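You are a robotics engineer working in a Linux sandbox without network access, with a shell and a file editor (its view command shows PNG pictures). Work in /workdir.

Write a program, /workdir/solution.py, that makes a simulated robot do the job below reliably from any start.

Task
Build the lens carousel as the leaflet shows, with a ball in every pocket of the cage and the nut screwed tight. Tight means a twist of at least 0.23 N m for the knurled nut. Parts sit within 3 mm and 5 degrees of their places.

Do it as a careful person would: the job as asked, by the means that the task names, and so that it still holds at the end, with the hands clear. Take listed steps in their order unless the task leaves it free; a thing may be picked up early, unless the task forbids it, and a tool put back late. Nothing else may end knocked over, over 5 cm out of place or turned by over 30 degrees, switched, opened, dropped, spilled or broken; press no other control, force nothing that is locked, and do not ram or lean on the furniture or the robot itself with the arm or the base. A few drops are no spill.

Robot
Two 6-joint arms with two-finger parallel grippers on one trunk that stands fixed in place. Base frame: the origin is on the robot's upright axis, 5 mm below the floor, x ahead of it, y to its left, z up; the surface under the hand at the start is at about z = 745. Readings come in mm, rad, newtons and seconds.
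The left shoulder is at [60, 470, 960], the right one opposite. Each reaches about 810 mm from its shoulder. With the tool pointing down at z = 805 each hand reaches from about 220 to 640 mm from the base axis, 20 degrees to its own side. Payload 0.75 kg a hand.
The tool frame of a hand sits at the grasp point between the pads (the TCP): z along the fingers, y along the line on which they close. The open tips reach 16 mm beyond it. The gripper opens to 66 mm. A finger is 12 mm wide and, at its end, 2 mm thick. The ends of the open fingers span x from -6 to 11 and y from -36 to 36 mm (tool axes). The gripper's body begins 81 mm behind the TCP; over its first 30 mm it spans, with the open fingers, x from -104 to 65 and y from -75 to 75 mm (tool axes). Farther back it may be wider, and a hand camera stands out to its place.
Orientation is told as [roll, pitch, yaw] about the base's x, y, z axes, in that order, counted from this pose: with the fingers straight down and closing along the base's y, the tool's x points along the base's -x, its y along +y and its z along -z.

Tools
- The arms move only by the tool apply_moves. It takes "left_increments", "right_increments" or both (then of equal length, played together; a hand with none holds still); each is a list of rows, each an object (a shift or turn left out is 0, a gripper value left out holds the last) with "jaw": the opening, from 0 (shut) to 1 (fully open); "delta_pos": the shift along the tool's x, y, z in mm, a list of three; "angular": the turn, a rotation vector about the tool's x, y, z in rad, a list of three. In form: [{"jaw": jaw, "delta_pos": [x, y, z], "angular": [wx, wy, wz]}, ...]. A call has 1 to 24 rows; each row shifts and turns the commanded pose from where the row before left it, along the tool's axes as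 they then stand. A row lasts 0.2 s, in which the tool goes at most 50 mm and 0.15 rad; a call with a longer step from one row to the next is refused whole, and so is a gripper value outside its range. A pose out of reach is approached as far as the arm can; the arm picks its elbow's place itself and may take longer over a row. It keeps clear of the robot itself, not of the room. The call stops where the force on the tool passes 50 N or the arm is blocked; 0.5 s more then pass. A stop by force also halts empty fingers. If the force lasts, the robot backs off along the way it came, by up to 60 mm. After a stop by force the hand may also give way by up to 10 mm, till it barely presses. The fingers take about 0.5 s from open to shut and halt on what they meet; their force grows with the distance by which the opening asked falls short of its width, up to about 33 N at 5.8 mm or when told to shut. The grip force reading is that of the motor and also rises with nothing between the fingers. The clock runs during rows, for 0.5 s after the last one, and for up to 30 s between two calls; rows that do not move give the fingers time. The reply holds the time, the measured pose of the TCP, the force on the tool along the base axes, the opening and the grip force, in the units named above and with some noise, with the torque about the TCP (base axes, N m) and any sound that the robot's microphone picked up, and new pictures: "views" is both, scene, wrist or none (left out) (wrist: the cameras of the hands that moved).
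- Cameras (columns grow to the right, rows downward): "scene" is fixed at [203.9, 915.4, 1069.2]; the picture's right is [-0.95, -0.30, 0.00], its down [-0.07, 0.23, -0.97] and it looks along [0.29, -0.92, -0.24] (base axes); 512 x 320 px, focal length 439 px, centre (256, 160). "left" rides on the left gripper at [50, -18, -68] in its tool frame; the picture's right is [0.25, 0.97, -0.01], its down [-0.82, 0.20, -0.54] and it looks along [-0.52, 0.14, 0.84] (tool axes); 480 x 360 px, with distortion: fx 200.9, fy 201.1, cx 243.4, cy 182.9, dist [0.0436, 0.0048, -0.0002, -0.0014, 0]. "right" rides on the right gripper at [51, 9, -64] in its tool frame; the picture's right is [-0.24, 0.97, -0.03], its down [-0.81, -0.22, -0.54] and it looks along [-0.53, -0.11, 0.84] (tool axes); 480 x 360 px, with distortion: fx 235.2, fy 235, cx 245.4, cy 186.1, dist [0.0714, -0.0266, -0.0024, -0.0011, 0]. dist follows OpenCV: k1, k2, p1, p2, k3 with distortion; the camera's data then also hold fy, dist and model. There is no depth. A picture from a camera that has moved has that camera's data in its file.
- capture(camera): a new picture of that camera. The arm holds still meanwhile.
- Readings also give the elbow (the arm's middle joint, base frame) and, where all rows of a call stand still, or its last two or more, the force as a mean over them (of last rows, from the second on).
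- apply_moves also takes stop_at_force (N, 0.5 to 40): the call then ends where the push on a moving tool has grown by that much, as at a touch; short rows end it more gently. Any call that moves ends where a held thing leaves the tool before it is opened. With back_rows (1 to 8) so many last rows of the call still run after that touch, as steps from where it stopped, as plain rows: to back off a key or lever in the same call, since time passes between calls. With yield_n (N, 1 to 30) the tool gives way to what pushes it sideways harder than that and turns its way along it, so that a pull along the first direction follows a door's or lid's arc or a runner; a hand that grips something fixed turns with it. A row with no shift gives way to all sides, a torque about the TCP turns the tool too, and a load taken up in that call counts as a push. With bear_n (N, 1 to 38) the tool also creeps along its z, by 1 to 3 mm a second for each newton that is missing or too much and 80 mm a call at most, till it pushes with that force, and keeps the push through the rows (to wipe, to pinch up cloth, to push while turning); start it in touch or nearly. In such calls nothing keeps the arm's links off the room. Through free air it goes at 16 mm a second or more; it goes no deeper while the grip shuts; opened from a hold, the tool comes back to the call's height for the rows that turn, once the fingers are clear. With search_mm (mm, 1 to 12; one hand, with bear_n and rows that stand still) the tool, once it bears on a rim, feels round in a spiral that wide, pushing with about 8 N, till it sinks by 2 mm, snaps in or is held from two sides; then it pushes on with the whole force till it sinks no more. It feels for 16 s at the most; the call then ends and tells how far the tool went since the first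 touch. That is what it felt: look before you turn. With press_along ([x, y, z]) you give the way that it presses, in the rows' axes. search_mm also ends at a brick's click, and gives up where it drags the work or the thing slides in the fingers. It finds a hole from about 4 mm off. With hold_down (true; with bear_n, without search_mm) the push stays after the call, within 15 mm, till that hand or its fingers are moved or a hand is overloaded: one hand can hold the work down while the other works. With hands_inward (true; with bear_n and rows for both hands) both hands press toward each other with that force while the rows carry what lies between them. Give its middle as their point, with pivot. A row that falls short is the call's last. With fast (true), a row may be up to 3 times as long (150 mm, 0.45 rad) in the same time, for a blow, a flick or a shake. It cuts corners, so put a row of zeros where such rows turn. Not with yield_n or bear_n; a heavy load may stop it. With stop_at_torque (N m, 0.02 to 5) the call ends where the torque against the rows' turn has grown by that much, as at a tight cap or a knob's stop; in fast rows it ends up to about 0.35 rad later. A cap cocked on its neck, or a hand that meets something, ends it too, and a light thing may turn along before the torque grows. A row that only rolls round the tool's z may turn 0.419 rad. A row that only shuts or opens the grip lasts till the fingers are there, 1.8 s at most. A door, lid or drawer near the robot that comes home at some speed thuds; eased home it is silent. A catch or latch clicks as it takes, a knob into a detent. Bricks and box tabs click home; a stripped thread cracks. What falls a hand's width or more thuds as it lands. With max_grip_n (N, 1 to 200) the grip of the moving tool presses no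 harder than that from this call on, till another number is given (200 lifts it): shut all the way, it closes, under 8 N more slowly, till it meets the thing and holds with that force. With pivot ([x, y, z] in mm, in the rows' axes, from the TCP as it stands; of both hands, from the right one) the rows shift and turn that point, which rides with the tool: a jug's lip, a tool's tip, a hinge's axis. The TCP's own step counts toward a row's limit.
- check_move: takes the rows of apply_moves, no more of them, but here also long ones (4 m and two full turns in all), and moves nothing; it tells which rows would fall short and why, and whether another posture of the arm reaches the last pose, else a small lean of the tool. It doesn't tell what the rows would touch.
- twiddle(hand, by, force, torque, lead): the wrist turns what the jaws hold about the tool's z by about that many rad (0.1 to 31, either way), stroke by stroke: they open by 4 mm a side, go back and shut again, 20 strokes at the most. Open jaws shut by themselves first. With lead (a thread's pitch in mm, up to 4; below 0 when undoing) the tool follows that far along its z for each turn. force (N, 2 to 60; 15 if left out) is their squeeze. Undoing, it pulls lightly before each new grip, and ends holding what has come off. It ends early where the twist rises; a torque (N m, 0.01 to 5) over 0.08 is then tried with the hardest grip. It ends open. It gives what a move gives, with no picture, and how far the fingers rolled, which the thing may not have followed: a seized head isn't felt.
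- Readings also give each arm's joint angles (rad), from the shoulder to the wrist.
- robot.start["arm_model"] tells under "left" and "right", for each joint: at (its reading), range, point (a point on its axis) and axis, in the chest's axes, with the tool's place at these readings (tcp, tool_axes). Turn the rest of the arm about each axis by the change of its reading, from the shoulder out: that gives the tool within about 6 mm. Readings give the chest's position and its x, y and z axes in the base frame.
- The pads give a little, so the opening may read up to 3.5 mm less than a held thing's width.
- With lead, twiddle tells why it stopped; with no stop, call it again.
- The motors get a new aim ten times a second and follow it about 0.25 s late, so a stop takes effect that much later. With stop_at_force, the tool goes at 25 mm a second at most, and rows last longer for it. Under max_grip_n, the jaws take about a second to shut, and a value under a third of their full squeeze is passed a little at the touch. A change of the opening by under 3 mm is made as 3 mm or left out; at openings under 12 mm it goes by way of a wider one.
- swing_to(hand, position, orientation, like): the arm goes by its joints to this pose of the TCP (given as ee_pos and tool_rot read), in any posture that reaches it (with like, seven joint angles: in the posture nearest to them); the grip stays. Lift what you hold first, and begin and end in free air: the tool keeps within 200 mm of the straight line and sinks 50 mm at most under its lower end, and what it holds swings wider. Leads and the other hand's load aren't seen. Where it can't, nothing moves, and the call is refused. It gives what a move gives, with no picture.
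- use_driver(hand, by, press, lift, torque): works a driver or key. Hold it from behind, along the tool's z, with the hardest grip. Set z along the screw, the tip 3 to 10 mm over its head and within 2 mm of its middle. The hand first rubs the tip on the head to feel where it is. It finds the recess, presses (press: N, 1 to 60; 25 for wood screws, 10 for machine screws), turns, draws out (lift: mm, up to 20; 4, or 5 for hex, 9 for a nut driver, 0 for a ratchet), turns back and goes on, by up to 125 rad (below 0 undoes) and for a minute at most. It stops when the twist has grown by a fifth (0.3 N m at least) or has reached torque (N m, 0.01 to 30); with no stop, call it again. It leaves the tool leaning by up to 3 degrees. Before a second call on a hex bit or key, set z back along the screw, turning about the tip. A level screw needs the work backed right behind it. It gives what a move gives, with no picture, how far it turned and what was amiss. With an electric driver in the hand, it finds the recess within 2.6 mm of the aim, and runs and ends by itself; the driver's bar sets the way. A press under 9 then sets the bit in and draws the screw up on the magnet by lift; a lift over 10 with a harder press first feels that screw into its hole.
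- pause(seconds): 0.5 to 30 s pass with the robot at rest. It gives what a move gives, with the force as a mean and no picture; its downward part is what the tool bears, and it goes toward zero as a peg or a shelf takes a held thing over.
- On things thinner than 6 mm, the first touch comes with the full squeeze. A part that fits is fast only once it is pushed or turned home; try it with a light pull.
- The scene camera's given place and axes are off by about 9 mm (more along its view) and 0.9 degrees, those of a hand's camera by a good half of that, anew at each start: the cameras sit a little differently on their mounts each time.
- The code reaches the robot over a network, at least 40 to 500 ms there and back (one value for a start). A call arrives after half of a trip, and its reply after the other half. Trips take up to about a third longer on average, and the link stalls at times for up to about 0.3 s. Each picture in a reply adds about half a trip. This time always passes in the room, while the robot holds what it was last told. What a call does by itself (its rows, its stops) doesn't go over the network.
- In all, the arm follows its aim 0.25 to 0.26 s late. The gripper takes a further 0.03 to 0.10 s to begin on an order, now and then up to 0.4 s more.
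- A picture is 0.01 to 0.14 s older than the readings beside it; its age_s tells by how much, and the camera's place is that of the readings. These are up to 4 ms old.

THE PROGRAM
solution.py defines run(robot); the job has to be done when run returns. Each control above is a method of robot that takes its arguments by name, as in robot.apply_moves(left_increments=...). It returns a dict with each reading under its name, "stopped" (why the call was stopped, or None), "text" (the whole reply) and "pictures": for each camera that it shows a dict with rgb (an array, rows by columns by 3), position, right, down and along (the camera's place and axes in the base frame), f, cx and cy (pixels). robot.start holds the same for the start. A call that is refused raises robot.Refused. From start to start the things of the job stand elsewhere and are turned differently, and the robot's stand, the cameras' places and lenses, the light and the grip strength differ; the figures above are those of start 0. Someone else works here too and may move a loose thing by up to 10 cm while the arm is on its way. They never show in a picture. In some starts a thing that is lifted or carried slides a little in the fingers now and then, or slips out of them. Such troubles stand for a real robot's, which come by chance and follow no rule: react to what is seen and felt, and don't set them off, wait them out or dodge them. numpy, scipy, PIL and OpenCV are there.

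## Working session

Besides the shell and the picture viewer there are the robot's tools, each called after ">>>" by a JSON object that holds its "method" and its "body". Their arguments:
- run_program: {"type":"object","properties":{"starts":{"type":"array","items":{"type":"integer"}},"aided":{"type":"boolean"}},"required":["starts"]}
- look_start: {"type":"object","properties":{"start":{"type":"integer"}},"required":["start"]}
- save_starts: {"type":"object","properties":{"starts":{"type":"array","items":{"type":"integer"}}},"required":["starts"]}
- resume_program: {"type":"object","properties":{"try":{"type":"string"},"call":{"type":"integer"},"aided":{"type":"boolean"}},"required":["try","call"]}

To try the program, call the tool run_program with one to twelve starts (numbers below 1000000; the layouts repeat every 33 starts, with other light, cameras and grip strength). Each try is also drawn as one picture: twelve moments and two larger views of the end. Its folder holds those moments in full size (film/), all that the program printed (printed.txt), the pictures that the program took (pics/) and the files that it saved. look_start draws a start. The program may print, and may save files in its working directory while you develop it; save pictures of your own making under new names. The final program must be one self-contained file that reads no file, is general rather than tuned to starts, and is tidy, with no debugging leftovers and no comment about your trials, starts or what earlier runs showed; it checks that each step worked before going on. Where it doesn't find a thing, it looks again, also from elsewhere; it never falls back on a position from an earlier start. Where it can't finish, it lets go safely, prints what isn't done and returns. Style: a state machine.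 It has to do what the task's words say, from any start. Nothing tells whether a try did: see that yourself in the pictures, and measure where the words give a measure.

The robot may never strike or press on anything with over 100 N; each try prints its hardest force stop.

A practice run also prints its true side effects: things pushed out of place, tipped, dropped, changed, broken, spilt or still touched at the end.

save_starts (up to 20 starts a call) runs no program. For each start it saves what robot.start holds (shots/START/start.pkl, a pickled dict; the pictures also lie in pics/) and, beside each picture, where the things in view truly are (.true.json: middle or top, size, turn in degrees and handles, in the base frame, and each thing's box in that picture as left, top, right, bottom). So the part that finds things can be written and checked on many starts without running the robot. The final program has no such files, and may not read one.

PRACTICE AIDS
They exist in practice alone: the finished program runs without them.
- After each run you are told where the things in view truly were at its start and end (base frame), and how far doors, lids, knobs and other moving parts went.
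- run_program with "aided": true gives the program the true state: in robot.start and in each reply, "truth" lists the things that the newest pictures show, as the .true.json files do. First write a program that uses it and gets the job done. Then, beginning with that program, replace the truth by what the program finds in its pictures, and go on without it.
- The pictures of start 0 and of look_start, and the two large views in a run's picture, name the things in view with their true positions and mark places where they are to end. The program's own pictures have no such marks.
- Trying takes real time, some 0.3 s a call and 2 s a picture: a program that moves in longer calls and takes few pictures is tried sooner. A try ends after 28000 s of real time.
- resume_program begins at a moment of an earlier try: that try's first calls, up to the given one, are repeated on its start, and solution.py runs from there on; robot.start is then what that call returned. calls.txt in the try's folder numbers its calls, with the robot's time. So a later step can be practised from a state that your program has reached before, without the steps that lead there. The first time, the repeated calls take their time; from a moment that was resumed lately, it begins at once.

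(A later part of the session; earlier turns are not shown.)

```bash
cd /workdir && cat src/e_hand.py src/d_scene.py
```

```text
# ---------------------------------------------------------------- hands

@dataclass(frozen=True)
class Grip:
    """How a part is held, at nominal size."""
    width: float  # of what is between the pads
    height: float  # of the fingertips' lowest corner over the part's foot
    room: float  # how much wider the jaws open to take it
    aside: float = 0.0  # how far from its axis it is taken


GRIPS = {BASE: Grip(8, 34, 22), RACE: Grip(22.5, 1, 18, 44.7), BUSH: Grip(16, 22, 16), CAGE: Grip(28, 5.5, 16),
         BALL: Grip(16, 4.2, 9), DISC: Grip(28, 3.5, 16), PLATTER: Grip(45, 13.5, 16), WASHER: Grip(28, -2.5, 13),
         NUT: Grip(32, 4, 12)}
HEAVY = (RACE, DISC, PLATTER)
LEANS = 0.08 * np.r_[0:11, -2:-9:-2]


def hold_pose(part, heading, lean, side=1):
    """The hand's pose when it holds the part."""
    grip = GRIPS[part.kind]
    slant = turn(np.cross(UP, part.axes[:, 2]))
    offset = part.size * np.array([0, side * grip.aside, grip.height]) + [7 * np.sin(lean), 0, 5.6 * abs(np.sin(lean))]
    return part.foot + slant @ turn(heading * UP) @ offset, slant @ attitude(heading, lean)


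def jaw_opening(part):
    return GRIPS[part.kind].width * part.size + GRIPS[part.kind].room


class Hand:
    """An arm with its camera and its load, moving among the things of the scene."""

    def __init__(self, robot, side):
        self.arm = Arm(robot, side)
        self.camera = Camera(self.arm)
        self.scene = None
        self.load = None  # the part that is held, placed in the fingertips' frame
        self.source = None  # that part as it lay, and the hand's axes when it took it
        self.lifting_reach = 535.0  # of the wrist; beyond it the shoulder may be too weak for a wide part

    def carried(self, pose=None):
        tip, axes = pose or self.arm.pose()
        return replace(self.load, foot=tip + axes @ self.load.foot, axes=axes @ self.load.axes)

    def note_load(self, part):
        tip, axes = self.arm.pose()
        self.load = replace(part, foot=(part.foot - tip) @ axes, axes=axes.T @ part.axes)

    def clearance(self, obstacles, pose, opening, loaded=True):
        """How far the fingers, the gripper's body, the camera and the load stay from the obstacles."""
        tip, axes = pose
        points = (obstacles - tip) @ axes
        x, y, depth = points[:, 0], abs(points[:, 1]), -points[:, 2]
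        fingers = [-depth, depth - 95, x - np.minimum(5.6 + 0.3 * depth, 24), -x - np.minimum(4 + 0.5 * depth, 35),
                   y - opening / 2 - np.minimum(2.2 + 0.45 * depth, 27.5), opening / 2 + 0.09 * depth - y]
        body = [92 - depth, abs(x) - 38, y - 75]
        handle = [112 - depth, x, -135 - x, y - 45]
        gaps = [np.max(box, 0).min() for box in (fingers, body, handle)]
        gaps.append(np.linalg.norm(points - (self.camera.place - TIP), axis=1).min() - 16)
        gaps.append(tip[2] + ((HULL[HULL[:, 2] < -50] - TIP) @ axes[2]).min() - self.scene.table - 20)
        if self.load and loaded:
            gaps.append(self.carried(pose).distance(obstacles).min())
        return min(gaps)

    def stance(self, part, leans, sides=(1,), lift=30.0, stack=True, drawbacks=None):
        """The best way for this hand to hold a part where it is: cost, heading, lean and side."""
        obstacles = self.scene.obstacles(part, stack)
        obstacles = obstacles[np.argsort(flat(obstacles - part.foot) - obstacles[:, 2])[:1200]]
        outward = bearing(part.foot - self.arm.shoulder)
        best = np.inf, outward, leans[0], sides[0]
        for lean, side, swing in lattice(leans, sides, sorted(np.linspace(-2.6, 2.6, 27), key=abs)):
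            cost = lean ** 2 + 0.02 * swing ** 2 + 0.1 * (abs(swing) > 1.7)
            if cost >= best[0]:
                continue
            tip, axes = pose = hold_pose(part, outward + swing, lean, side)
            if self.arm.reaches(tip + lift * UP, axes) and self.arm.reaches(tip, axes):
                cost += 0.02 * max(0, 6 - self.clearance(obstacles, pose, jaw_opening(part), False)) ** 2
                if part.kind in HEAVY:
                    cost += 0.0004 * max(0, flat(self.arm.wrist(*pose)) - self.lifting_reach) ** 2
                best = min(best, (cost + (drawbacks(pose) if drawbacks else 0), outward + swing, lean, side))
        return best

    def travel(self, tip, axes, step=45.0):
        """Up, over and down, at the lowest height at which hand and load clear everything."""
        arm, obstacles = self.arm, self.scene.obstacles()
        start, start_axes = arm.pose()
        floor = self.scene.table + (42 if BUSH in self.scene.stack else 68)
        floor += start[2] - self.carried().foot[2] if self.load else 0
        for height in np.arange(max(min(start[2], tip[2]), floor), self.scene.table + 330, 12):
            first, last = (arm.within_reach(at_height(point, max(height, point[2])), turned)
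                           for point, turned in ((start, start_axes), (tip, axes)))
            path = arm.path(arm.solve(*first), last, 18)
            if path and all(arm.crowding(q) < 3 and self.clearance(obstacles, arm.pose(q), arm.opening) > 13
                            for q in path):
                break
        else:
            raise Trouble(f"the {arm.side} hand finds no clear way")
        if first[0][2] > start[2] + 3:
            arm.move(*first, step=min(step, 18) if self.load else step)
        arm.move(*last, step=step)
        if last[0][2] > tip[2] + 3:
            arm.move(*arm.within_reach(tip, axes), step=25)

    def park(self):
        """Out of the other hand's way, facing the base."""
        tip = np.array([280, 500 * self.arm.sign, self.scene.table + 230])
        axes = attitude(bearing(self.scene.base.foot - tip))
        if np.linalg.norm(self.arm.tip - tip) > 40 or np.linalg.norm(self.arm.pose()[1] - axes) > 0.5:
            self.travel(tip, axes)
            self.arm.set_jaw(FULL_OPENING)

    def study(self, point, distance, swing=0.0):
        """Two close views of a place, from as steeply above as the arm allows."""
        arm, obstacles, views = self.arm, self.scene.obstacles(), []
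        heading = bearing(point - arm.shoulder) + swing
        axes = attitude(heading, np.arcsin(np.clip((flat(point - arm.shoulder) - WRIST_REACH - 40) / 300, 0, 0.7)))
        side = np.sign((arm.tip - point) @ axes[:, 1] + 1e-6)
        if arm.tip[2] < self.scene.table + 95 and self.clearance(obstacles, arm.pose(), FULL_OPENING) < 8:
            self.rise(100)
        arm.set_jaw(FULL_OPENING)
        for aside in (30 * side, -30 * side):
            tip = point + axes @ ([0.45 * distance, aside, -distance] - (self.camera.place - TIP) * [1, 0, 1])
            while self.clearance(obstacles, arm.within_reach(tip, axes), arm.opening) < 14:
                tip += 4 * (UP - direction(heading))
            self.travel(*arm.within_reach(tip, axes))
            views.append(self.camera.look())
        return views

    def study_stack(self):
        return self.study(self.scene.base.world(30 * UP), 165)

    def rise(self, height):
        """Straight up to this height over the table."""
        tip, axes = self.arm.tip, self.arm.goal[1]
        if tip[2] < self.scene.table + height:
            self.arm.move(*self.arm.within_reach(at_height(tip, self.scene.table + height), axes), step=15)

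    def drawbacks(self, part, views, swing):
        """A cost for poses: what shows under the fingertips, and after a failed try, keeping to the old heading."""
        top = TopView(views, part.foot - 80, part.foot + 80, 0.8)
        edges = np.hypot(*top.plane(part.foot[2] + 5)[1]) * (not part.kind.wide)
        reach = jaw_opening(part) / 2 + np.arange(-1, 6.0)
        soles = lattice(np.arange(-7, 9.0), np.r_[-reach, reach], [0])
        favoured = direction(bearing(part.foot - self.arm.shoulder) + 2 * swing)
        return lambda pose: (0.5 * sample(edges, top.pixels(pose[0] + soles @ pose[1].T)).mean()
                             + abs(swing) * (favoured @ pose[1][:, 1]) ** 2)

    def close_on(self, part, tip, axes):
        """Lowers the open fingers round a part and shuts them."""
        arm = self.arm
        above = np.clip(part.foot[2] + part.size * part.kind.height - hold_pose(part, 0, 0)[0][2], 0, 25) + 5
        arm.set_jaw(jaw_opening(part))
        self.travel(tip + (above + 12) * UP, axes)
        arm.settle(tip + above * UP)
        if arm.descend(tip) > 4.5:
            raise Trouble(f"the fingers do not get down beside the {part.kind.name}")
        arm.set_jaw(0)
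        log('  grip', part.kind.name, arm.opening - GRIPS[part.kind].width * part.size, 'e', arm.tip - tip)  #D

    def holds(self, part):
        return -5.5 < self.arm.opening - GRIPS[part.kind].width * part.size < 2

    def check_grip(self, part):
        if not self.holds(part):
            raise Trouble(f"the {part.kind.name} is not in the fingers")

    def pick(self, part, tip, axes):
        self.close_on(part, tip, axes)
        self.check_grip(part)
        self.note_load(part)
        self.load.foot[1] = (part.foot - tip) @ axes[:, 1]  # the jaws have centred it
        self.source = part, axes
        self.scene.loose.remove(part)
        self.arm.move(*self.arm.within_reach(tip + 30 * UP, axes), step=10)
        self.check_load()

    def check_load(self):
        """Measures how the load sits in the fingers; returns the view."""
        self.check_grip(self.load)
        view, guess = self.camera.look(), self.carried()

        def near(start):
            return fit(start, [view], shift=2, rise=1.5, tilt=0.05 * (guess.kind is not BALL),
                       reaches=(12, 8, 5, 3, 2, 1.5) if guess.kind.wide else (6, 4, 2, 1.5))

        part = near(guess)
        if part.score < 0.35 and guess.kind is not BALL:
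            slides = lattice(np.arange(-7, 7.1, 0.7), [0], np.arange(-3, 6.1, 1.5)) @ self.arm.pose()[1].T
            part = max(part, near(snap(guess, [view], slides)), key=lambda part: part.score)
        log('  load', part.kind.name, (part.foot - guess.foot) @ self.arm.pose()[1], 'at', (part.foot - self.arm.tip) @ self.arm.pose()[1], 'tilt', np.degrees(part.tilt), 'score', part.score, part.foot, truth(part.kind.name)[:1])  #D
        if part.score > 0.25:
            self.note_load(part)
        return view

    def pose_for(self, foot, axes=None):
        """The pose that brings the load's foot to a place; a tilted load is set upright."""
        if axes is None:
            axes = self.arm.goal[1]
        elif self.load.kind is not BALL:
            axes = turn(np.cross(axes @ self.load.axes[:, 2], UP)) @ axes
        return foot - axes @ self.load.foot, axes

    def let_go(self, wider=7.0):
        """Opens the jaws a little and draws the hand up."""
        self.load = None
        self.arm.set_jaw(self.arm.opening + wider + 2)
        self.rise(100)

    def put_back(self):
        """Sets the load down where it was taken."""
        arm, (part, axes) = self.arm, self.source
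        if flat(self.carried().foot - part.foot) > 40:
            self.travel(*self.pose_for(part.foot + 30 * UP, axes), step=20)
            arm.settle(self.pose_for(part.foot + 10 * UP)[0])
        arm.move(*self.pose_for(part.foot, axes), step=6, learn=0, press=2)
        self.scene.loose.append(self.carried())
        self.let_go()

    def feel_past(self, gate, spacing, steps=24):
        """Lowers the load past a rim; if it lands on it, slides it round in a spiral till it sinks."""
        turns = np.sqrt(np.arange(steps))
        press = flat(gate - self.arm.shoulder) / 55
        self.arm.move(*self.pose_for(gate - 6 * UP), step=5, learn=0)
        for offset in 0.55 * spacing * turns[:, None] * direction(3.6 * turns):
            self.check_grip(self.load)
            if self.carried().foot[2] < gate[2] - 3:
                log('  past', self.load.kind.name, round((flat(offset) / 0.55 / spacing) ** 2), (self.carried().foot - gate) @ turn(bearing(-self.arm.goal[1][:, 0]) * UP), truth(self.load.kind.name), truth('base'))  #D
                return True
            self.arm.move(*self.pose_for(gate + offset), step=6, learn=SIDEWAYS_ONLY / 2, press=press)
        return False

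    def lower(self, height):
        """Lowers the load along the spindle, to the given height or till it is held up."""
        while True:
            foot = self.carried().foot
            level = max(height, foot[2] - 14)
            self.arm.move(*self.pose_for(at_height(foot, level)), step=7, learn=SIDEWAYS_ONLY)
            if level == height or self.carried().foot[2] > level + 4.5:
                return
# ---------------------------------------------------------------- the table

# The order of assembly, and the height of each part's foot over the table once it is seated.
SEATS = {RACE: 16.0, BUSH: 22.0, CAGE: 22.0, BALL: 20.5, DISC: 36.5, PLATTER: 39.0, WASHER: 65.5, NUT: 68.5}
TABLE_AREA = (170, -620), (800, 740)
TABLE_HEIGHTS = np.arange(720, 770, 8)
LEAFLET_WIDTH = 415.0
PERCHES = np.array([0, 9, 16])  # heights at which things lie: the table, a board, rails or a peg
SPARKLE_LIMIT = 0.43  # between an empty pocket and a filled one
MOST_TRIES = 3  # at one place, between two surveys


def leaflet_points(spots, table, width=0.0):
    """Points wherever a leaflet of this width may be, from the spots of its print that were seen above the table."""
    spots = spots[(spots[:, 2] > table + 55) & (spots[:, 2] < table + 300) & (flat(spots) < 1000)]
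    if len(spots) < 30:
        return spots
    corners = spots[np.random.default_rng(0).integers(len(spots), size=(200, 3))]
    faces = np.cross(corners[:, 1] - corners[:, 0], corners[:, 2] - corners[:, 0]) + 1e-9
    faces /= np.linalg.norm(faces, axis=1, keepdims=True)
    inside = abs(spots @ faces.T - (corners[:, 0] * faces).sum(1)) < 4
    best = inside.sum(0).argmax()
    spots, sideways = spots[inside[:, best]], direction(bearing(faces[best]) + np.pi / 2)
    uphill, middle = np.cross(faces[best], sideways), spots.mean(0)
    if abs(uphill[2]) < 0.3:
        return spots
    extent = (spots - middle) @ sideways
    margin, heights = max(width - np.ptp(extent), 0), np.arange(0, 280, 12) + table - middle[2]
    grid = lattice(np.linspace(extent.min() - margin, extent.max() + margin, 42), heights)
    return middle + grid @ [sideways, uphill / uphill[2]]


class Scene:
    """Where things are: the base, the parts stacked on it, the loose parts and the leaflet."""

    def __init__(self, top, spots):
        guesses = top.candidates(BASE, TABLE_HEIGHTS, np.arange(0.9, 1.11, 0.02), 3)
        bases = [base for base in (confirm(guess, top.views, grow=0.03) for guess in guesses) if plausible(base)]
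        if not bases:
            raise Trouble("the base is not to be seen")
        self.base = max(bases, key=lambda base: base.score)
        self.size, self.top = self.base.size, top
        self.leaflet, self.printed = leaflet_points(spots, self.table, LEAFLET_WIDTH), leaflet_points(spots, self.table)
        self.outline = self.table_outline()
        top.planes.clear()
        self.stack, self.loose = [], []
        self.tried = []  # the parts that a hand has gone for since the last survey
        self.leeway = 5.0  # how far beyond the table's outline a part may seem to lie
        self.room = None
        self.cage_axes, self.filled = np.eye(3), np.zeros(POCKETS, bool)
        self.sparkle_limits = np.full(POCKETS, SPARKLE_LIMIT)

    @property
    def table(self):
        return self.base.foot[2]

    @property
    def missing(self):
        return [kind for kind in SEATS if kind not in self.stack]

    def seat(self, kind, height=None):
        """The part as it sits on the base, or with its foot at the given height on the spindle."""
        foot = self.base.world((SEATS[kind] if height is None else height) * UP)
        return Part(kind, foot, self.size, self.cage_axes if kind is CAGE else np.eye(3))

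    def ball_seats(self):
        cage = self.seat(CAGE)
        return [self.seat(BALL).moved(at_height(middle - cage.foot, 0)) for middle in cage.world(cage.pockets())]

    def built(self):
        balls = [ball for ball, filled in zip(self.ball_seats(), self.filled) if filled]
        return [self.base] + [self.seat(kind) for kind in self.stack if kind is not BALL] + balls

    def obstacles(self, without=None, stack=True):
        parts = self.built() * stack + [part for part in self.loose if part is not without]
        return np.vstack([self.leaflet, self.base.foot - 20 * UP] + [part.surface() for part in parts])

    def measure_stack(self, views, others=(), upright=3.0, guess=None):
        """Fits the base with all that is seated on it; it is sought farther off where it fits badly."""
        layers = [(BASE, 0)] + [(kind, SEATS[kind]) for kind in self.stack if kind is not BALL]
        whole = Kind("stack", tuple((*tube[:2], tube[2] + z, tube[3] + z) for kind, z in layers for tube in kind.tubes),
                     tuple((radius, height + z) for kind, z in layers for radius, height in kind.rims))
        others = [*others, *(part for part in self.built() if part.kind is BALL)]
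        stack = Part(whole, self.base.foot if guess is None else at_height(guess, self.table), self.size)
        views = best_views(stack, views)

        def near(start):
            start = snap(start, views, shifts_within(6, upright, 1.5), others)
            return fit(start, views, others, rise=upright / 3, reaches=(3, 2, 1.5))

        found = near(stack)
        if found.score < 0.55:
            found = max(found, near(snap(stack, views, shifts_within(120, 0, 2.5))), key=lambda part: part.score)
        log('  stack', found.foot, 'moved', found.foot - self.base.foot, found.score, truth('base'))  #D
        return found

    def locate_stack(self, views, others=(), upright=3.0, guess=None, beyond=0.0):
        """Notes where the base stands, if it has moved beyond so much; False if it is not seen."""
        found = self.measure_stack(views, others, upright, guess)
        if found.score > 0.38 and flat(found.foot - self.base.foot) >= beyond:
            self.base = replace(self.base, foot=found.foot)
        return found.score > 0.38

    def seated(self, kind, views):
        """The part as it is seen in its seat, or None; the nut may be anywhere on the thread."""
        seat = self.seat(kind, 72 if kind is NUT else None)
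        sideways, upright = {RACE: (2.6, 5.0), NUT: (5.0, 11.0)}.get(kind, (4.0, 4.5))
        part = snap(seat, views, shifts_within(1.5, upright, 0.75), self.built())
        if kind is CAGE:
            part = turned_to_pockets(part, views)
        part = fit(part, views, self.built(), 1, 1, 0.03 * kind.wide, reaches=(2, 1.5))
        miss = part.foot - seat.foot
        log('  seat?', kind.name, miss, np.degrees(part.tilt), part.score, colour_match(part, views, self.built()), truth(kind.name))  #D
        looks_right = part.score + 0.2 * colour_match(part, views, self.built()) > 0.58
        return part if looks_right and np.hypot(flat(miss) / sideways, (miss[2] - 0.8) / upright) < 1 else None

    def hanging(self, kind, views):
        """The best match for a part that has got stuck on its way down to its seat."""
        heights = [SEATS[BUSH]] if kind is RACE else np.arange(BASE.height, SEATS[kind], -13)
        parts = [confirm(self.seat(kind, height), views, self.built(), 9, 9) for height in heights]
        log('  stuck?', [((p.foot - self.seat(kind).foot).round(), round(p.score, 2)) for p in parts])  #D
        return max(parts, key=lambda part: part.score)

    def find_stack(self, top):
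        """Looks for the base, with all that is on it, all over the table."""
        self.top, self.leeway = top, self.leeway + 150
        kind = PLATTER if PLATTER in self.stack else replace(BASE, rims=BASE.rims[:1] * 2, colours=((72, 15, WOOD),))
        guesses = top.candidates(kind, [self.table + self.size * SEATS.get(kind, 0)], [self.size], 3)
        return any(self.locate_stack(top.views, guess=guess.foot) for guess in [self.base] + guesses)

    def read_cage(self, views, others=()):
        """Measures how the seated cage is turned; its pockets keep their numbers."""
        cage = turned_to_pockets(self.seat(CAGE), views)
        self.cage_axes = fit(cage, views, [*others, self.seat(BUSH)], 0.5, 0.5, reaches=(3, 2)).axes

    def doubtful_pocket(self, views):
        """A pocket that does not look as filled or as empty as it is believed to be, with its sparkle, or None."""
        self.read_cage(views)
        seen = np.array([sparkle(ball, views, [self.base, self.seat(BUSH)], float(filled))
                         for ball, filled in zip(self.ball_seats(), self.filled)])
        log('  pockets', ' '.join(f'{int(100 * v)}{"*" * any(flat(np.array(t[:2]) - truth("cage")[0][:2] - (b.foot - self.base.foot)[:2]) < 7 for t in truth("l ball") if truth("cage"))}' for v, b in zip(seen, self.ball_seats())))  #D
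        doubts = np.flatnonzero((seen > self.sparkle_limits) != self.filled)
        return (doubts[0], seen[doubts[0]]) if len(doubts) else None

    def note_pocket(self, index, seen, filled):
        """Takes over what was felt in a pocket that looked so; the same look raises no doubt again."""
        self.filled[index] = filled
        self.sparkle_limits[index] = min(SPARKLE_LIMIT, 0.7 * seen) if filled else max(SPARKLE_LIMIT, 1.3 * seen)

    def find(self, kind, top, perches=PERCHES):
        """Loose parts of a kind that show in a top view, the surest first."""
        wanted = POCKETS - self.filled.sum() if kind is BALL else 1
        known = self.built() + [part for part in self.loose if part.kind is not BALL or kind is BALL]
        guesses = top.candidates(kind, self.table + self.size * perches, [self.size], 200)
        found = []
        for guess in [guess for guess in guesses if self.may_lie(guess, known)][:400 // kind.radius]:
            part = confirm(guess, top.views, self.near(guess))
            if plausible(part, 0.6 if kind is BALL else 0.85) and self.may_lie(part, known):
                found.append(part)
        found.sort(key=lambda part: -part.score)
        return [part for rank, part in enumerate(found) if self.may_lie(part, found[:rank])][:wanted]

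    def may_lie(self, part, others):
        """Whether a part is in the open on the table, neither in nor under another, and not tried in vain."""
        column = part.world(np.arange(min(part.kind.height, 6), 40, 3)[:, None] * UP)
        return (self.on_table(part.foot) > -self.leeway and part.foot[0] > PLATFORM_FRONT
                and not self.screened(part.foot) and not self.pocketed(part) and self.tries(part) < MOST_TRIES
                and all(other.distance(column).min() > 0 for other in others))

    def pocketed(self, part):
        seats = self.ball_seats() if part.kind is BALL and CAGE in self.stack else []
        return any(flat(part.foot - seat.foot) < 14 for seat in seats)

    def find_near(self, kind, views, spot):
        """Loose parts of a kind in close views of a spot, also on top of the wide parts there."""
        found = self.find(kind, TopView(views, spot - 85 - kind.radius, spot + 85 + kind.radius, 1.1))
        for shelf in self.built() + self.loose:
            if not found and shelf.kind.wide and flat(shelf.foot - spot) < 90:
                tops = (shelf.foot[2] - self.table) / self.size + np.array(shelf.kind.tubes)[:2, 3]
                found = [part for part in self.find(kind, TopView(views, shelf.foot - 110, shelf.foot + 110, 1.1), tops)
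                         if shelf.distance(part.foot) < 3 + kind.radius / 3 and plausible(part)]
        return found

    def near(self, part):
        others = [other for other in self.built() + self.loose if other is not part]
        return [other for other in others if flat(other.foot - part.foot) < 130]

    def tries(self, part):
        return sum(other.kind is part.kind and flat(other.foot - part.foot) < 11 for other in self.tried)

    def screened(self, point):
        """Whether the point lies under or behind the leaflet, where only its print can look like a part."""
        way = point - np.arange(0, 150, 10)[:, None] * direction(bearing(point))
        return (flat(self.printed[self.printed[:, 2] > self.table + 30, None] - way) < 9).any()

    def find_loose(self, top):
        """Looks for all parts that are still needed; one that does not show is taken to lie where it did."""
        before, self.loose, self.tried = self.loose, [], []
        for kind in sorted(self.missing, key=lambda kind: -kind.radius):
            self.loose += self.find(kind, top) or [part for part in before if part.kind is kind]
            log('  found', kind.name, [(p.foot.round().astype(int).tolist(), round(p.score, 2)) for p in self.loose if p.kind is kind])  #D
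        self.room = self.free_room()
        top.planes.clear()

    def ground(self):
        """How the top view's tones differ from those of the table round the base, its edges and its coverage."""
        tones, edges, seen = self.top.plane(self.table + 2)
        return tones - np.median(sample(tones, self.top.pixels(self.base.world(circle(100, 0)[0]))), 0), edges, seen

    def table_outline(self):
        change, _, seen = self.ground()
        alike = (abs(change) < [0.7, 0.1, 0.2]).all(2) & seen
        alike = cv2.morphologyEx(alike, cv2.MORPH_OPEN, np.ones((17, 17)))
        return (cv2.convexHull(np.argwhere(alike)) * self.top.cell + self.top.low).astype(np.float32)

    def on_table(self, point):
        """How far inside the table's edge the point lies."""
        return cv2.pointPolygonTest(self.outline, (float(point[0]), float(point[1])), True)

    def free_room(self):
        """A map of how far each spot of the bare table is from its edge and from all but the base."""
        change, edges, seen = self.ground()
        grid = np.moveaxis(np.indices(seen.shape), 0, -1) * self.top.cell + self.top.low
        distance = flat(grid - self.base.foot[:2]) / self.size
        bare = (change @ [0, 1, 0.6] < 0.2) & (seen > 0) & ((np.hypot(*edges) < 0.6) | (distance < 135))
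        bare = cv2.morphologyEx(bare.astype(np.uint8), cv2.MORPH_CLOSE, np.ones((2, 2))) | (distance < BASE.radius + 12)
        for part in self.loose:
            bare &= flat(grid - part.foot[:2]) > part.kind.radius * self.size
        return self.top.cell * cv2.distanceTransform(np.pad(bare, 1), cv2.DIST_L2, 5)[1:-1, 1:-1]
```

```bash
cd /workdir && cat src/a_arm.py
```

```text
"""Builds the lens carousel: race, bush, cage, nine balls, thrust disc, platter, washer and nut.

All lengths are in mm and all angles in rad. A hand's pose is that of the point between its
fingertips, corrected for the joint errors that the cameras reveal.
"""
from dataclasses import dataclass, field, replace
from functools import lru_cache

import cv2
import numpy as np
from scipy.spatial import cKDTree
from scipy.spatial.transform import Rotation

UP = np.array([0.0, 0.0, 1.0])
FINGERS_DOWN = np.diag([-1.0, 1.0, -1.0])
TIP = np.array([2.0, 0.0, 16.0])
FULL_OPENING = 66.0
WRIST_NEAREST, WRIST_REACH, WRIST_ROLL = 175.0, 594.0, 2.92
PLATFORM_FRONT, PLATFORM_TOP = 189.0, 846.0  # of what the arms stand on, with a margin
JOINTS = [0, 1, 3, 4, 5, 6]
SIDEWAYS_ONLY = np.array([0.4, 0.4, 0, 0, 0, 0])
JOINT_STIFFNESS = np.array([120.0, 240.0, 240.0, 60.0, 100.0, 8.0])
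JOINT_PLAY = np.array([0.002, 0.013, 0.007, 0.003, 0.005, 0.005])


class Trouble(Exception):
    """A step did not work out; the state machine decides what to try next."""


# ---------------------------------------------------------------- geometry

def turn(vector):
    return cv2.Rodrigues(np.asarray(vector, float))[0]


def turn_vector(rotation):
    return Rotation.from_matrix(rotation).as_rotvec()


def attitude(heading, lean=0.0):
    """Fingers down, facing the heading, with the tips swung forward by the lean."""
    return turn([0, 0, heading]) @ turn([0, -lean, 0]) @ FINGERS_DOWN


def direction(angle):
    return np.stack([np.cos(angle), np.sin(angle), np.zeros_like(angle)], -1)


def bearing(vector):
    return np.arctan2(vector[1], vector[0])


def flat(vector):
    """Horizontal length."""
    return np.hypot(vector[..., 0], vector[..., 1])


def at_height(point, z):
    return np.array([point[0], point[1], z], float)


def wrap(angle, period=2 * np.pi):
    return (angle + period / 2) % period - period / 2


def lattice(*axes):
    return np.stack(np.meshgrid(*axes, indexing="ij"), -1).reshape(-1, len(axes))


def robust_step(residuals, x, weight, width, stiffness, rest=0.0):
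    """One Gauss-Newton step under a Cauchy loss, with springs that pull x toward rest."""
    r = residuals(x)
    jacobian = np.array([(residuals(x + d) - r) / 0.01 for d in 0.01 * np.eye(len(x))]).T
    w = weight / (width ** 2 + r ** 2)
    normal = jacobian.T @ (jacobian * w[:, None]) + np.diag(stiffness)
    return x - np.linalg.solve(normal, jacobian.T @ (w * r) + stiffness * (x - rest))


# ---------------------------------------------------------------- arms

# Points on the open fingers, the gripper's body, the camera and the handle, in the tool frame.
HULL = np.vstack([*np.linspace(lattice([-2, 8], [-30, 30], [16]), lattice([-33, 26], [-56, 56], [-44]), 7),
                  lattice([-36, 40], np.linspace(-75, 75, 5), [-76, -104, -134]),
                  lattice([46], [-20, 20], [-60]), lattice([62], [-25, 25], [-80]),
                  lattice([-83, -133], [-45, 0, 45], [-96, -134])])


class Arm:
    """One arm: its kinematics, its readings, and moves that make up for its soft joints."""

    def __init__(self, robot, side):
        self.robot, self.side = robot, side
        self.sign = 1 if side == "left" else -1
        model, chest = robot.start["arm_model"][side], np.array(robot.start["chest position"])
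        self.home = np.array(model["at"])[JOINTS]
        self.limits = np.array(model["range"])[JOINTS]
        self.points = np.array(model["point"])[JOINTS] + chest
        self.axes = np.array(model["axis"])[JOINTS]
        self.axes /= np.linalg.norm(self.axes, axis=1, keepdims=True)
        self.home_tcp = np.array(model["tcp"]) + chest
        self.home_axes = turn(turn_vector(np.array(model["tool_axes"]).T))
        self.shoulder = self.points[1]
        self.lengths = np.linalg.norm(np.diff(self.points[[1, 2, 4]], axis=0), axis=1)
        self.tip_to_wrist = (self.points[4] - self.home_tcp) @ self.home_axes - TIP
        self.handedness = np.sign(self.axes[5] @ self.home_axes[:, 2])
        self.error = np.zeros(9)  # joint offsets in hundredths of a rad, then the stand's shift
        self.trim = np.zeros(6)  # what the command must exceed the goal by: shift, then turn
        self.flank = np.zeros(6)  # the side of its play that each joint was last driven to
        self.bend = np.zeros(6)  # how far the joints are sent on in order to press
        self.read(robot.start)
        self.command = self.chain(self.q)[:2]
        self.goal = self.pose()

    def chain(self, q):
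        """TCP position, tool axes and Jacobian at the given joint angles."""
        rotation, shift, points, axes = np.eye(3), np.zeros(3), [], []
        for point, axis, angle in zip(self.points, self.axes, q - self.home):
            points.append(rotation @ point + shift)
            axes.append(rotation @ axis)
            step = turn(axis * angle)
            shift = shift + rotation @ (point - step @ point)
            rotation = rotation @ step
        tcp = rotation @ self.home_tcp + shift
        jacobian = np.vstack([np.cross(axes, tcp - np.array(points)).T, np.array(axes).T])
        return tcp, rotation @ self.home_axes, jacobian

    def pose(self, q=None):
        tcp, axes, _ = self.chain((self.q if q is None else q) + self.error[:6] / 100)
        return tcp + self.error[6:] + axes @ TIP, axes

    @property
    def tip(self):
        return self.pose()[0]

    def wrist(self, tip, axes):
        """Where the wrist is for this pose, counted from the shoulder."""
        return tip - self.error[6:] + axes @ self.tip_to_wrist - self.shoulder

    def arm_angles(self, wrist):
        """Swing, shoulder and elbow angles for a place of the wrist, up to constants."""
        (upper, fore), span = self.lengths, np.linalg.norm(wrist)
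        lift = np.arcsin(wrist[2] / span) + np.arccos((upper ** 2 + span ** 2 - fore ** 2) / (2 * upper * span))
        bend = np.arccos((span ** 2 - upper ** 2 - fore ** 2) / (2 * upper * fore))
        return np.array([bearing(wrist) * self.axes[0, 2], -lift, bend])

    def solve(self, tip, axes):
        """Joint readings at which the hand has this pose, or None if it is out of reach."""
        wrist = self.wrist(tip, axes)
        if np.linalg.norm(wrist) > self.lengths.sum() - 2:
            return None
        q = self.home.copy()
        q[:3] += wrap(self.arm_angles(wrist) - self.arm_angles(self.points[4] - self.shoulder))
        frame = np.array([self.axes[3], self.axes[4], np.cross(self.axes[3], self.axes[4])])
        rest = self.home_axes @ self.chain(q)[1].T @ axes @ self.home_axes.T @ turn(self.axes[4] * self.home[4])
        q[3:] = wrap(Rotation.from_matrix(frame @ rest @ frame.T).as_euler("XYX") + self.home[3:] * [1, 0, 1])
        q -= self.error[:6] / 100
        q[5] = np.clip(q[5], -WRIST_ROLL, WRIST_ROLL)
        inside = (q > self.limits[:, 0] + 0.04) & (q < self.limits[:, 1] - 0.04)
        return q if inside.all() and q[4] > 0.1 else None

    def crowding(self, q):
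        """How far the hand intrudes on the robot's platform or on the foot of its own arm."""
        tcp, axes, _ = self.chain(q)
        points = tcp + HULL @ axes.T
        foot = np.interp(points[:, 2] - PLATFORM_TOP, [-10, 50], [136, 110]) - flat(points - self.shoulder)
        return (PLATFORM_FRONT - points[points[:, 2] < PLATFORM_TOP, 0]).max(initial=foot.max())

    def reaches(self, tip, axes):
        """Whether the pose is well within reach, clear of the robot and away from the wrist's singularity."""
        wrist = self.wrist(tip, axes)
        if np.linalg.norm(wrist) > WRIST_REACH or flat(wrist) < WRIST_NEAREST:
            return False
        q = self.solve(tip, axes)
        return q is not None and q[4] > 0.3 and abs(q[3]) < 2.2 and abs(q[5]) < 2.7 and self.crowding(q) < -2

    def within_reach(self, tip, axes):
        """The pose, shifted if it is too far out or too near the robot."""
        for _ in range(5):
            wrist = self.wrist(tip, axes)
            radius = np.clip(flat(wrist), WRIST_NEAREST, np.sqrt(WRIST_REACH ** 2 - wrist[2] ** 2))
            tip = tip + (radius - flat(wrist)) * direction(bearing(wrist))
            q = self.solve(tip, axes)
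            if q is None or self.crowding(q) < 0:
                break
            tip = tip + [self.crowding(q) + 3, 0, 0]
        return tip, axes

    def read(self, reply):
        """Takes over a reply; the finer TCP reading refines the rounded joint angles."""
        self.reply = reply
        q = np.array(self.reading("joint angles"))[JOINTS]
        tcp, axes, jacobian = self.chain(q)
        measured = Rotation.from_euler("xyz", self.reading("tool_rot")).as_matrix() @ FINGERS_DOWN
        weight = np.repeat([10.0, 2000.0], 3)
        jacobian = jacobian * weight[:, None]
        gap = weight * np.r_[self.reading("ee_pos") - tcp, turn_vector(measured @ axes.T)]
        self.q = q + np.linalg.solve(jacobian.T @ jacobian + 4e6 * np.eye(6), jacobian.T @ gap)
        self.opening = self.reading("grip_width")

    def reading(self, name):
        return self.reply[f"{self.side}_{name}"]

    def play(self, rows, **options):
        for first in range(0, len(rows), 24):
            self.read(self.robot.apply_moves(**{f"{self.side}_increments": rows[first:first + 24]}, **options))
            short = [key for key in self.reply if key.startswith(f"{self.side} hand ")]
            reason = self.reply["stopped"] or (short[0] if short else None)
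            if reason:
                log('   stop', self.side, reason)  #D
                self.command, self.goal, self.bend = self.chain(self.q)[:2], self.pose(), np.zeros(6)
                raise Trouble(reason)

    def rows_to(self, tcp, axes):
        """Rows that take the commanded pose to the given one."""
        origin, origin_axes = self.command
        swing = turn_vector(origin_axes.T @ axes)
        count = int(max(np.linalg.norm(tcp - origin) / 49, np.linalg.norm(swing) / 0.145)) + 1
        rows = []
        for t in np.arange(1, count + 1) / count:
            here, now = self.command
            self.command = origin + (tcp - origin) * t, origin_axes @ turn(swing * t)
            rows.append({"delta_pos": (now.T @ (self.command[0] - here)).tolist(),
                         "angular": turn_vector(now.T @ self.command[1]).tolist()})
        return rows

    def path(self, first, end, step):
        """Joint angles on the way from the given ones to a pose, or None if there is no way.

        The wrist circles the shoulder and the fingertips change their height evenly.
        """
        last = self.solve(*end)
        if first is None or last is None:
            return None
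        start = self.pose(first)
        origin, target = (np.array([bearing(self.wrist(*pose)), flat(self.wrist(*pose)), pose[0][2]])
                          for pose in (start, end))
        count = int(max(np.linalg.norm(end[0] - start[0]) / step, abs(last - first).max() / 0.12)) + 1
        path = []
        for t in np.arange(1, count + 1) / count:
            axes = self.pose(first + (last - first) * t)[1]
            swing, radius, height = origin + (target - origin) * t
            path.append(self.solve(at_height(radius * direction(swing) - self.wrist(np.zeros(3), axes), height), axes))
        return None if any(q is None for q in path) else path

    def move(self, tip, axes=None, step=35.0, learn=0.7, press=0.0, slack=24.0):
        """Goes to a pose and learns from where the hand came to rest; it gives up if that is off by the slack.

        With press, the joints are sent on by as much as a purely upward force would bend them back,
        which lets a free hand sink by that many mm and makes a blocked one push straight down.
        """
        tip, axes = np.array(tip, float), self.goal[1] if axes is None else axes
        path = self.path(self.q, (tip, axes), step)
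        if path is None:
            raise Trouble(f"the {self.side} hand cannot get there")
        self.goal, before, rows = (tip, axes), self.q + self.bend, []
        for q in path:
            levers = self.chain(q)[2][2]
            self.bend = -press * (levers / JOINT_STIFFNESS) / (levers ** 2 / JOINT_STIFFNESS).sum()
            self.flank = np.clip(self.flank + (q + self.bend - before) / 0.001, -1, 1)
            before = q + self.bend
            tcp, now, _ = self.chain(before + self.flank * JOINT_PLAY)
            rows += self.rows_to(tcp + self.trim[:3], turn(self.trim[3:]) @ now)
        self.play(rows)
        here, now = self.pose()
        log('   mv', self.side[0], tip, 'e', here - tip, 'trim', self.trim[:3], 'F', self.reading('force'), self.opening, *([f'press {press}'] if press else []))  #D
        if np.linalg.norm(tip - here) > slack + press:
            self.relax()
            raise Trouble(f"the {self.side} hand is held up")
        self.trim += learn * np.r_[np.clip(tip - here, -8, 8), turn_vector(axes @ now.T)]

    def relax(self):
        """Stops pushing against whatever the hand touches."""
        self.bend, self.flank = np.zeros(6), np.zeros(6)
        self.move(*self.pose(), learn=0, slack=np.inf)

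    def settle(self, tip, sideways=1.5, upright=2.0, tries=4):
        """Repeats a move until the fingertips rest within the tolerances."""
        for _ in range(tries):
            miss = self.tip - tip
            if flat(miss) < sideways and abs(miss[2]) < upright:
                break
            self.move(tip, step=12, learn=0.35)

    def descend(self, tip):
        """Goes down to a place without bearing on what is in the way; returns by how much it stays above."""
        self.move(tip, step=10, learn=SIDEWAYS_ONLY)
        for _ in range(2):
            miss = self.tip - tip
            if (flat(miss) > 1.8 or abs(miss[2]) > 1.3) and self.reading("force")[2] < 22:
                self.move(self.goal[0] - np.clip(miss[2], -1.5, 2) * UP, learn=SIDEWAYS_ONLY)
        short = self.tip[2] - tip[2]
        if self.tip[2] > self.goal[0][2] + 4:
            self.move(tip + (short + 0.5) * UP, learn=0)
        return short

    def roll(self, angle, step=0.41, **options):
        """Turns the last joint alone; a positive angle screws in."""
        count = int(abs(angle) / step) + 1
        self.command = self.command[0], self.command[1] @ turn(angle * UP)
        self.goal = self.goal[0], self.goal[1] @ turn(angle * UP)
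        self.play([{"angular": [0, 0, angle / count]}] * count, **options)

    def roll_back(self):
        self.roll(0.07 - WRIST_ROLL - self.handedness * self.q[5])

    def note_roll(self):
        """Once it is free after a stop on torque, the wrist shows how far it has been sent."""
        angle = turn_vector(self.command[1].T @ self.chain(self.q)[1])[2]
        log('  note_roll', 100 * angle)  #D
        self.command = self.command[0], self.command[1] @ turn(angle * UP)

    def set_jaw(self, opening):
        if abs(opening - self.opening) > 1.5:
            self.play([{"jaw": float(np.clip(opening / FULL_OPENING, 0, 1))}])

    def feel(self, name, count):
        """The upward part of the force or torque, as a mean over several readings."""
        values = []
        for _ in range(count):
            self.play([{}])
            values.append(self.reading(name)[2])
        return np.mean(values)
```

```bash
cd /workdir && for d in runs/02[89]_start*; do echo $d; grep -a -E "^ *[0-9]* *(  base|  shift)" $d/log.txt | head -4 | cut -c1-150; grep -a -E "  plan" $d/log.txt | awk '{print $(NF-1)}' | tr '\n' ' '; echo; done 2>&1 | head -120; cat dev/slips.py
```

```text
runs/028_start73
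  base [421.  116.2 743.7] 175.74 [(419, 118, 744, 0, -99)]
-100. 100. 100. 100. 0. 100. 100. 100. 100. 100. 100. 8. 100. 100. 100. 100. 
runs/028_start74
  base [429.8 239.4 748.2] 165.65 [(429, 242, 750, 0, -87)]
  shift [-120.  -50.    0.] [705.0, 375.0]
100. 100. 100. 0. 100. 100. 100. 100. 100. 100. 100. 100. 100. 100. 100. 100. 100. 100. 
runs/028_start75
  base [515.5  75.  746.8] 175.73 [(515, 72, 747, 0, -80)]
  shift [-80.  -5.   0.] [658.0, 549.0]
-100. 100. 100. 100. 100. 100. 100. 100. 100. 100. 100. 100. 100. 100. 100. 100. 100. 
runs/028_start76
  base [433.2  91.1 732.5] 174.72 [(433, 92, 735, 0, -85)]
-100. 100. 100. 100. 100. 100. 100. 100. 100. 100. 100. 100. 100. 0. 100. 100. 
runs/028_start77
  base [475.8 182.2 739.8] 160.01 [(480, 181, 738, 0, -103)]
  shift [-125.    5.    0.] [718.0, 405.0]
-100. 72. 100. 100. 100. 100. 100. 100. 100. 100. 100. 100. 100. 100. 100. 100. 
runs/028_start78
  base [487.2  36.8 746.6] 171.46 [(485, 40, 745, 0, -163)]
-100. 100. 100. 100. 100. 100. 100. 100. 100. 100. 0. 100. 100. 100. 100. 100. 
runs/028_start79
  base [432.3  60.  746.7] 179.24 [(436, 65, 747, 0, -95)]
-100. 40. 100. 100. 100. 100. 100. 100. 100. 100. 100. 100. 100. 100. 100. 100. 100. 100. 
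runs/028_start80
  base [477.7 -12.5 739.8] 180.03 [(476, -14, 740, 0, -100)]
  shift [-85. -15.   0.] [553.0, 598.0]
0. 100. 100. 100. 0. 100. 100. 100. 100. 100. 100. 100. 8. 32. 100. 100. 
runs/028_start82
  base [526.2  22.5 746.1] 163.67 [(522, 19, 741, 0, -83)]
  shift [-110.   25.    0.] [629.0, 553.0]
100. 100. 100. 100. 100. 100. 100. 100. 100. 100. 100. 100. 100. 100. 100. 100. 
runs/028_start84
  base [491.6  12.9 745.8] 163.07 [(490, 14, 748, 0, -72)]
  shift [-70.  40.   0.] [635.0, 553.0]
  shift [-20.  15.   0.] [643.0, 556.0]
100. 100. 100. 100. 100. 100. 100. 100. 100. 100. 100. 100. 100. 100. 100. 100. 32. 40. 
runs/029_start100
  base [427.3  67.  740.4] 182.08 [(432, 71, 743, 0, -33)]
100. 100. 32. 100. 100. 100. 0. 100. 0. 100. 100. 100. 100. 100. 100. 100. 40. 
runs/029_start101
  base [485.1 100.5 732.3] 181.34 [(482, 102, 731, 0, -79)]
100. 100. 100. 100. 100. 100. 100. 100. 100. 100. 100. 100. 100. 100. 100. 100. 100. 100. 100. 100. 
runs/029_start102
  base [486.2  -7.8 746.3] 178.04 [(491, -1, 748, 0, -42)]
  shift [-100.   30.    0.] [592.0, 552.0]
-100. 100. 100. 100. 100. 100. 100. 100. 100. 100. 100. 100. 100. 100. 100. 100. 
runs/029_start103
  base [433.5 -31.5 742. ] 167.46 [(428, -30, 741, 0, -87)]
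  shift [-55.  50.   0.] [583.0, 552.0]
100. 100. 100. 100. 100. 100. 100. 100. 100. 100. 100. 100. 100. 100. 100. 100. 
runs/029_start104
  base [416.2 128.  737.2] 170.29 [(420, 128, 742, 0, -75)]
100. 
runs/029_start105
  base [459.1 146.7 732.3] 163.2 [(450, 158, 734, 0, -90)]
  shift [-95. -25.   0.] [665.0, 462.0]
56. 100. 100. 100. 100. 100. 100. 100. 100. 100. 8. 100. 100. 0. 100. 100. 
runs/029_start81
  base [457.3  91.  730.4] 172.04 [(459, 95, 732, 0, -81)]
100. 100. 56. 100. 0. 0. 100. 100. 100. 100. 100. 100. 100. 100. 100. 56. 
runs/029_start85
  base [460.9 109.2 748. ] 175.44 [(460, 116, 749, 0, -85)]
-100. 100. 100. 100. 100. 100. 100. 100. 100. 0. 0. 100. 100. 100. 64. 100. 
runs/029_start86
  base [505.8  70.2 732.8] 169.19 [(501, 70, 736, 0, -96)]
  shift [-70.  -5.   0.] [654.0, 553.0]
100. 100. 100. 100. 100. 100. 100. 100. 100. 100. 100. 100. 0. 100. 100. 100. 100. 
runs/029_start99
  base [465.4  13.6 742.2] 168.85 [(466, 14, 745, 0, 78)]
  shift [-40.  40.   0.] [638.0, 554.0]
100. 100. 100. 100. 100. 100. 100. 100. 100. 100. 100. 100. 100. 100. 100. 100. 
import glob,re,collections,sys
D=collections.defaultdict(list)
for f in sorted(glob.glob(f'/workdir/runs/{sys.argv[1]}_start*/log.txt')):
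    cur=None
    for l in open(f):
        m=re.match(r'== take (\w+) (\w+)',l)
        if m: kind=m[2];cur=None
        m=re.match(r'  plan \S+ \[(.*)\]',l)
        if m: lean=float(m[1].split()[1])
        if l.startswith('  grip') and l.split()[1]==locals().get('kind'): cur=[lean,0,f.split('/')[-2][1:3]+'/'+f.split('start')[1][:-8]];D[kind].append(cur)
        if l.startswith('== inspect'): cur=None
        if cur and l.startswith('!!') and ('left the tool' in l or 'not in the fingers' in l): cur[1]=1
for k,v in D.items():
    print(k,' '.join(f"{a}-{b}: {sum(x[1] for x in v if a<=x[0]<b)}/{sum(a<=x[0]<b for x in v)}" for a,b in ((-99,0),(0,10),(10,30),(30,45),(45,60),(60,99))),[(x[2],int(x[0])) for x in v if x[1]])
```

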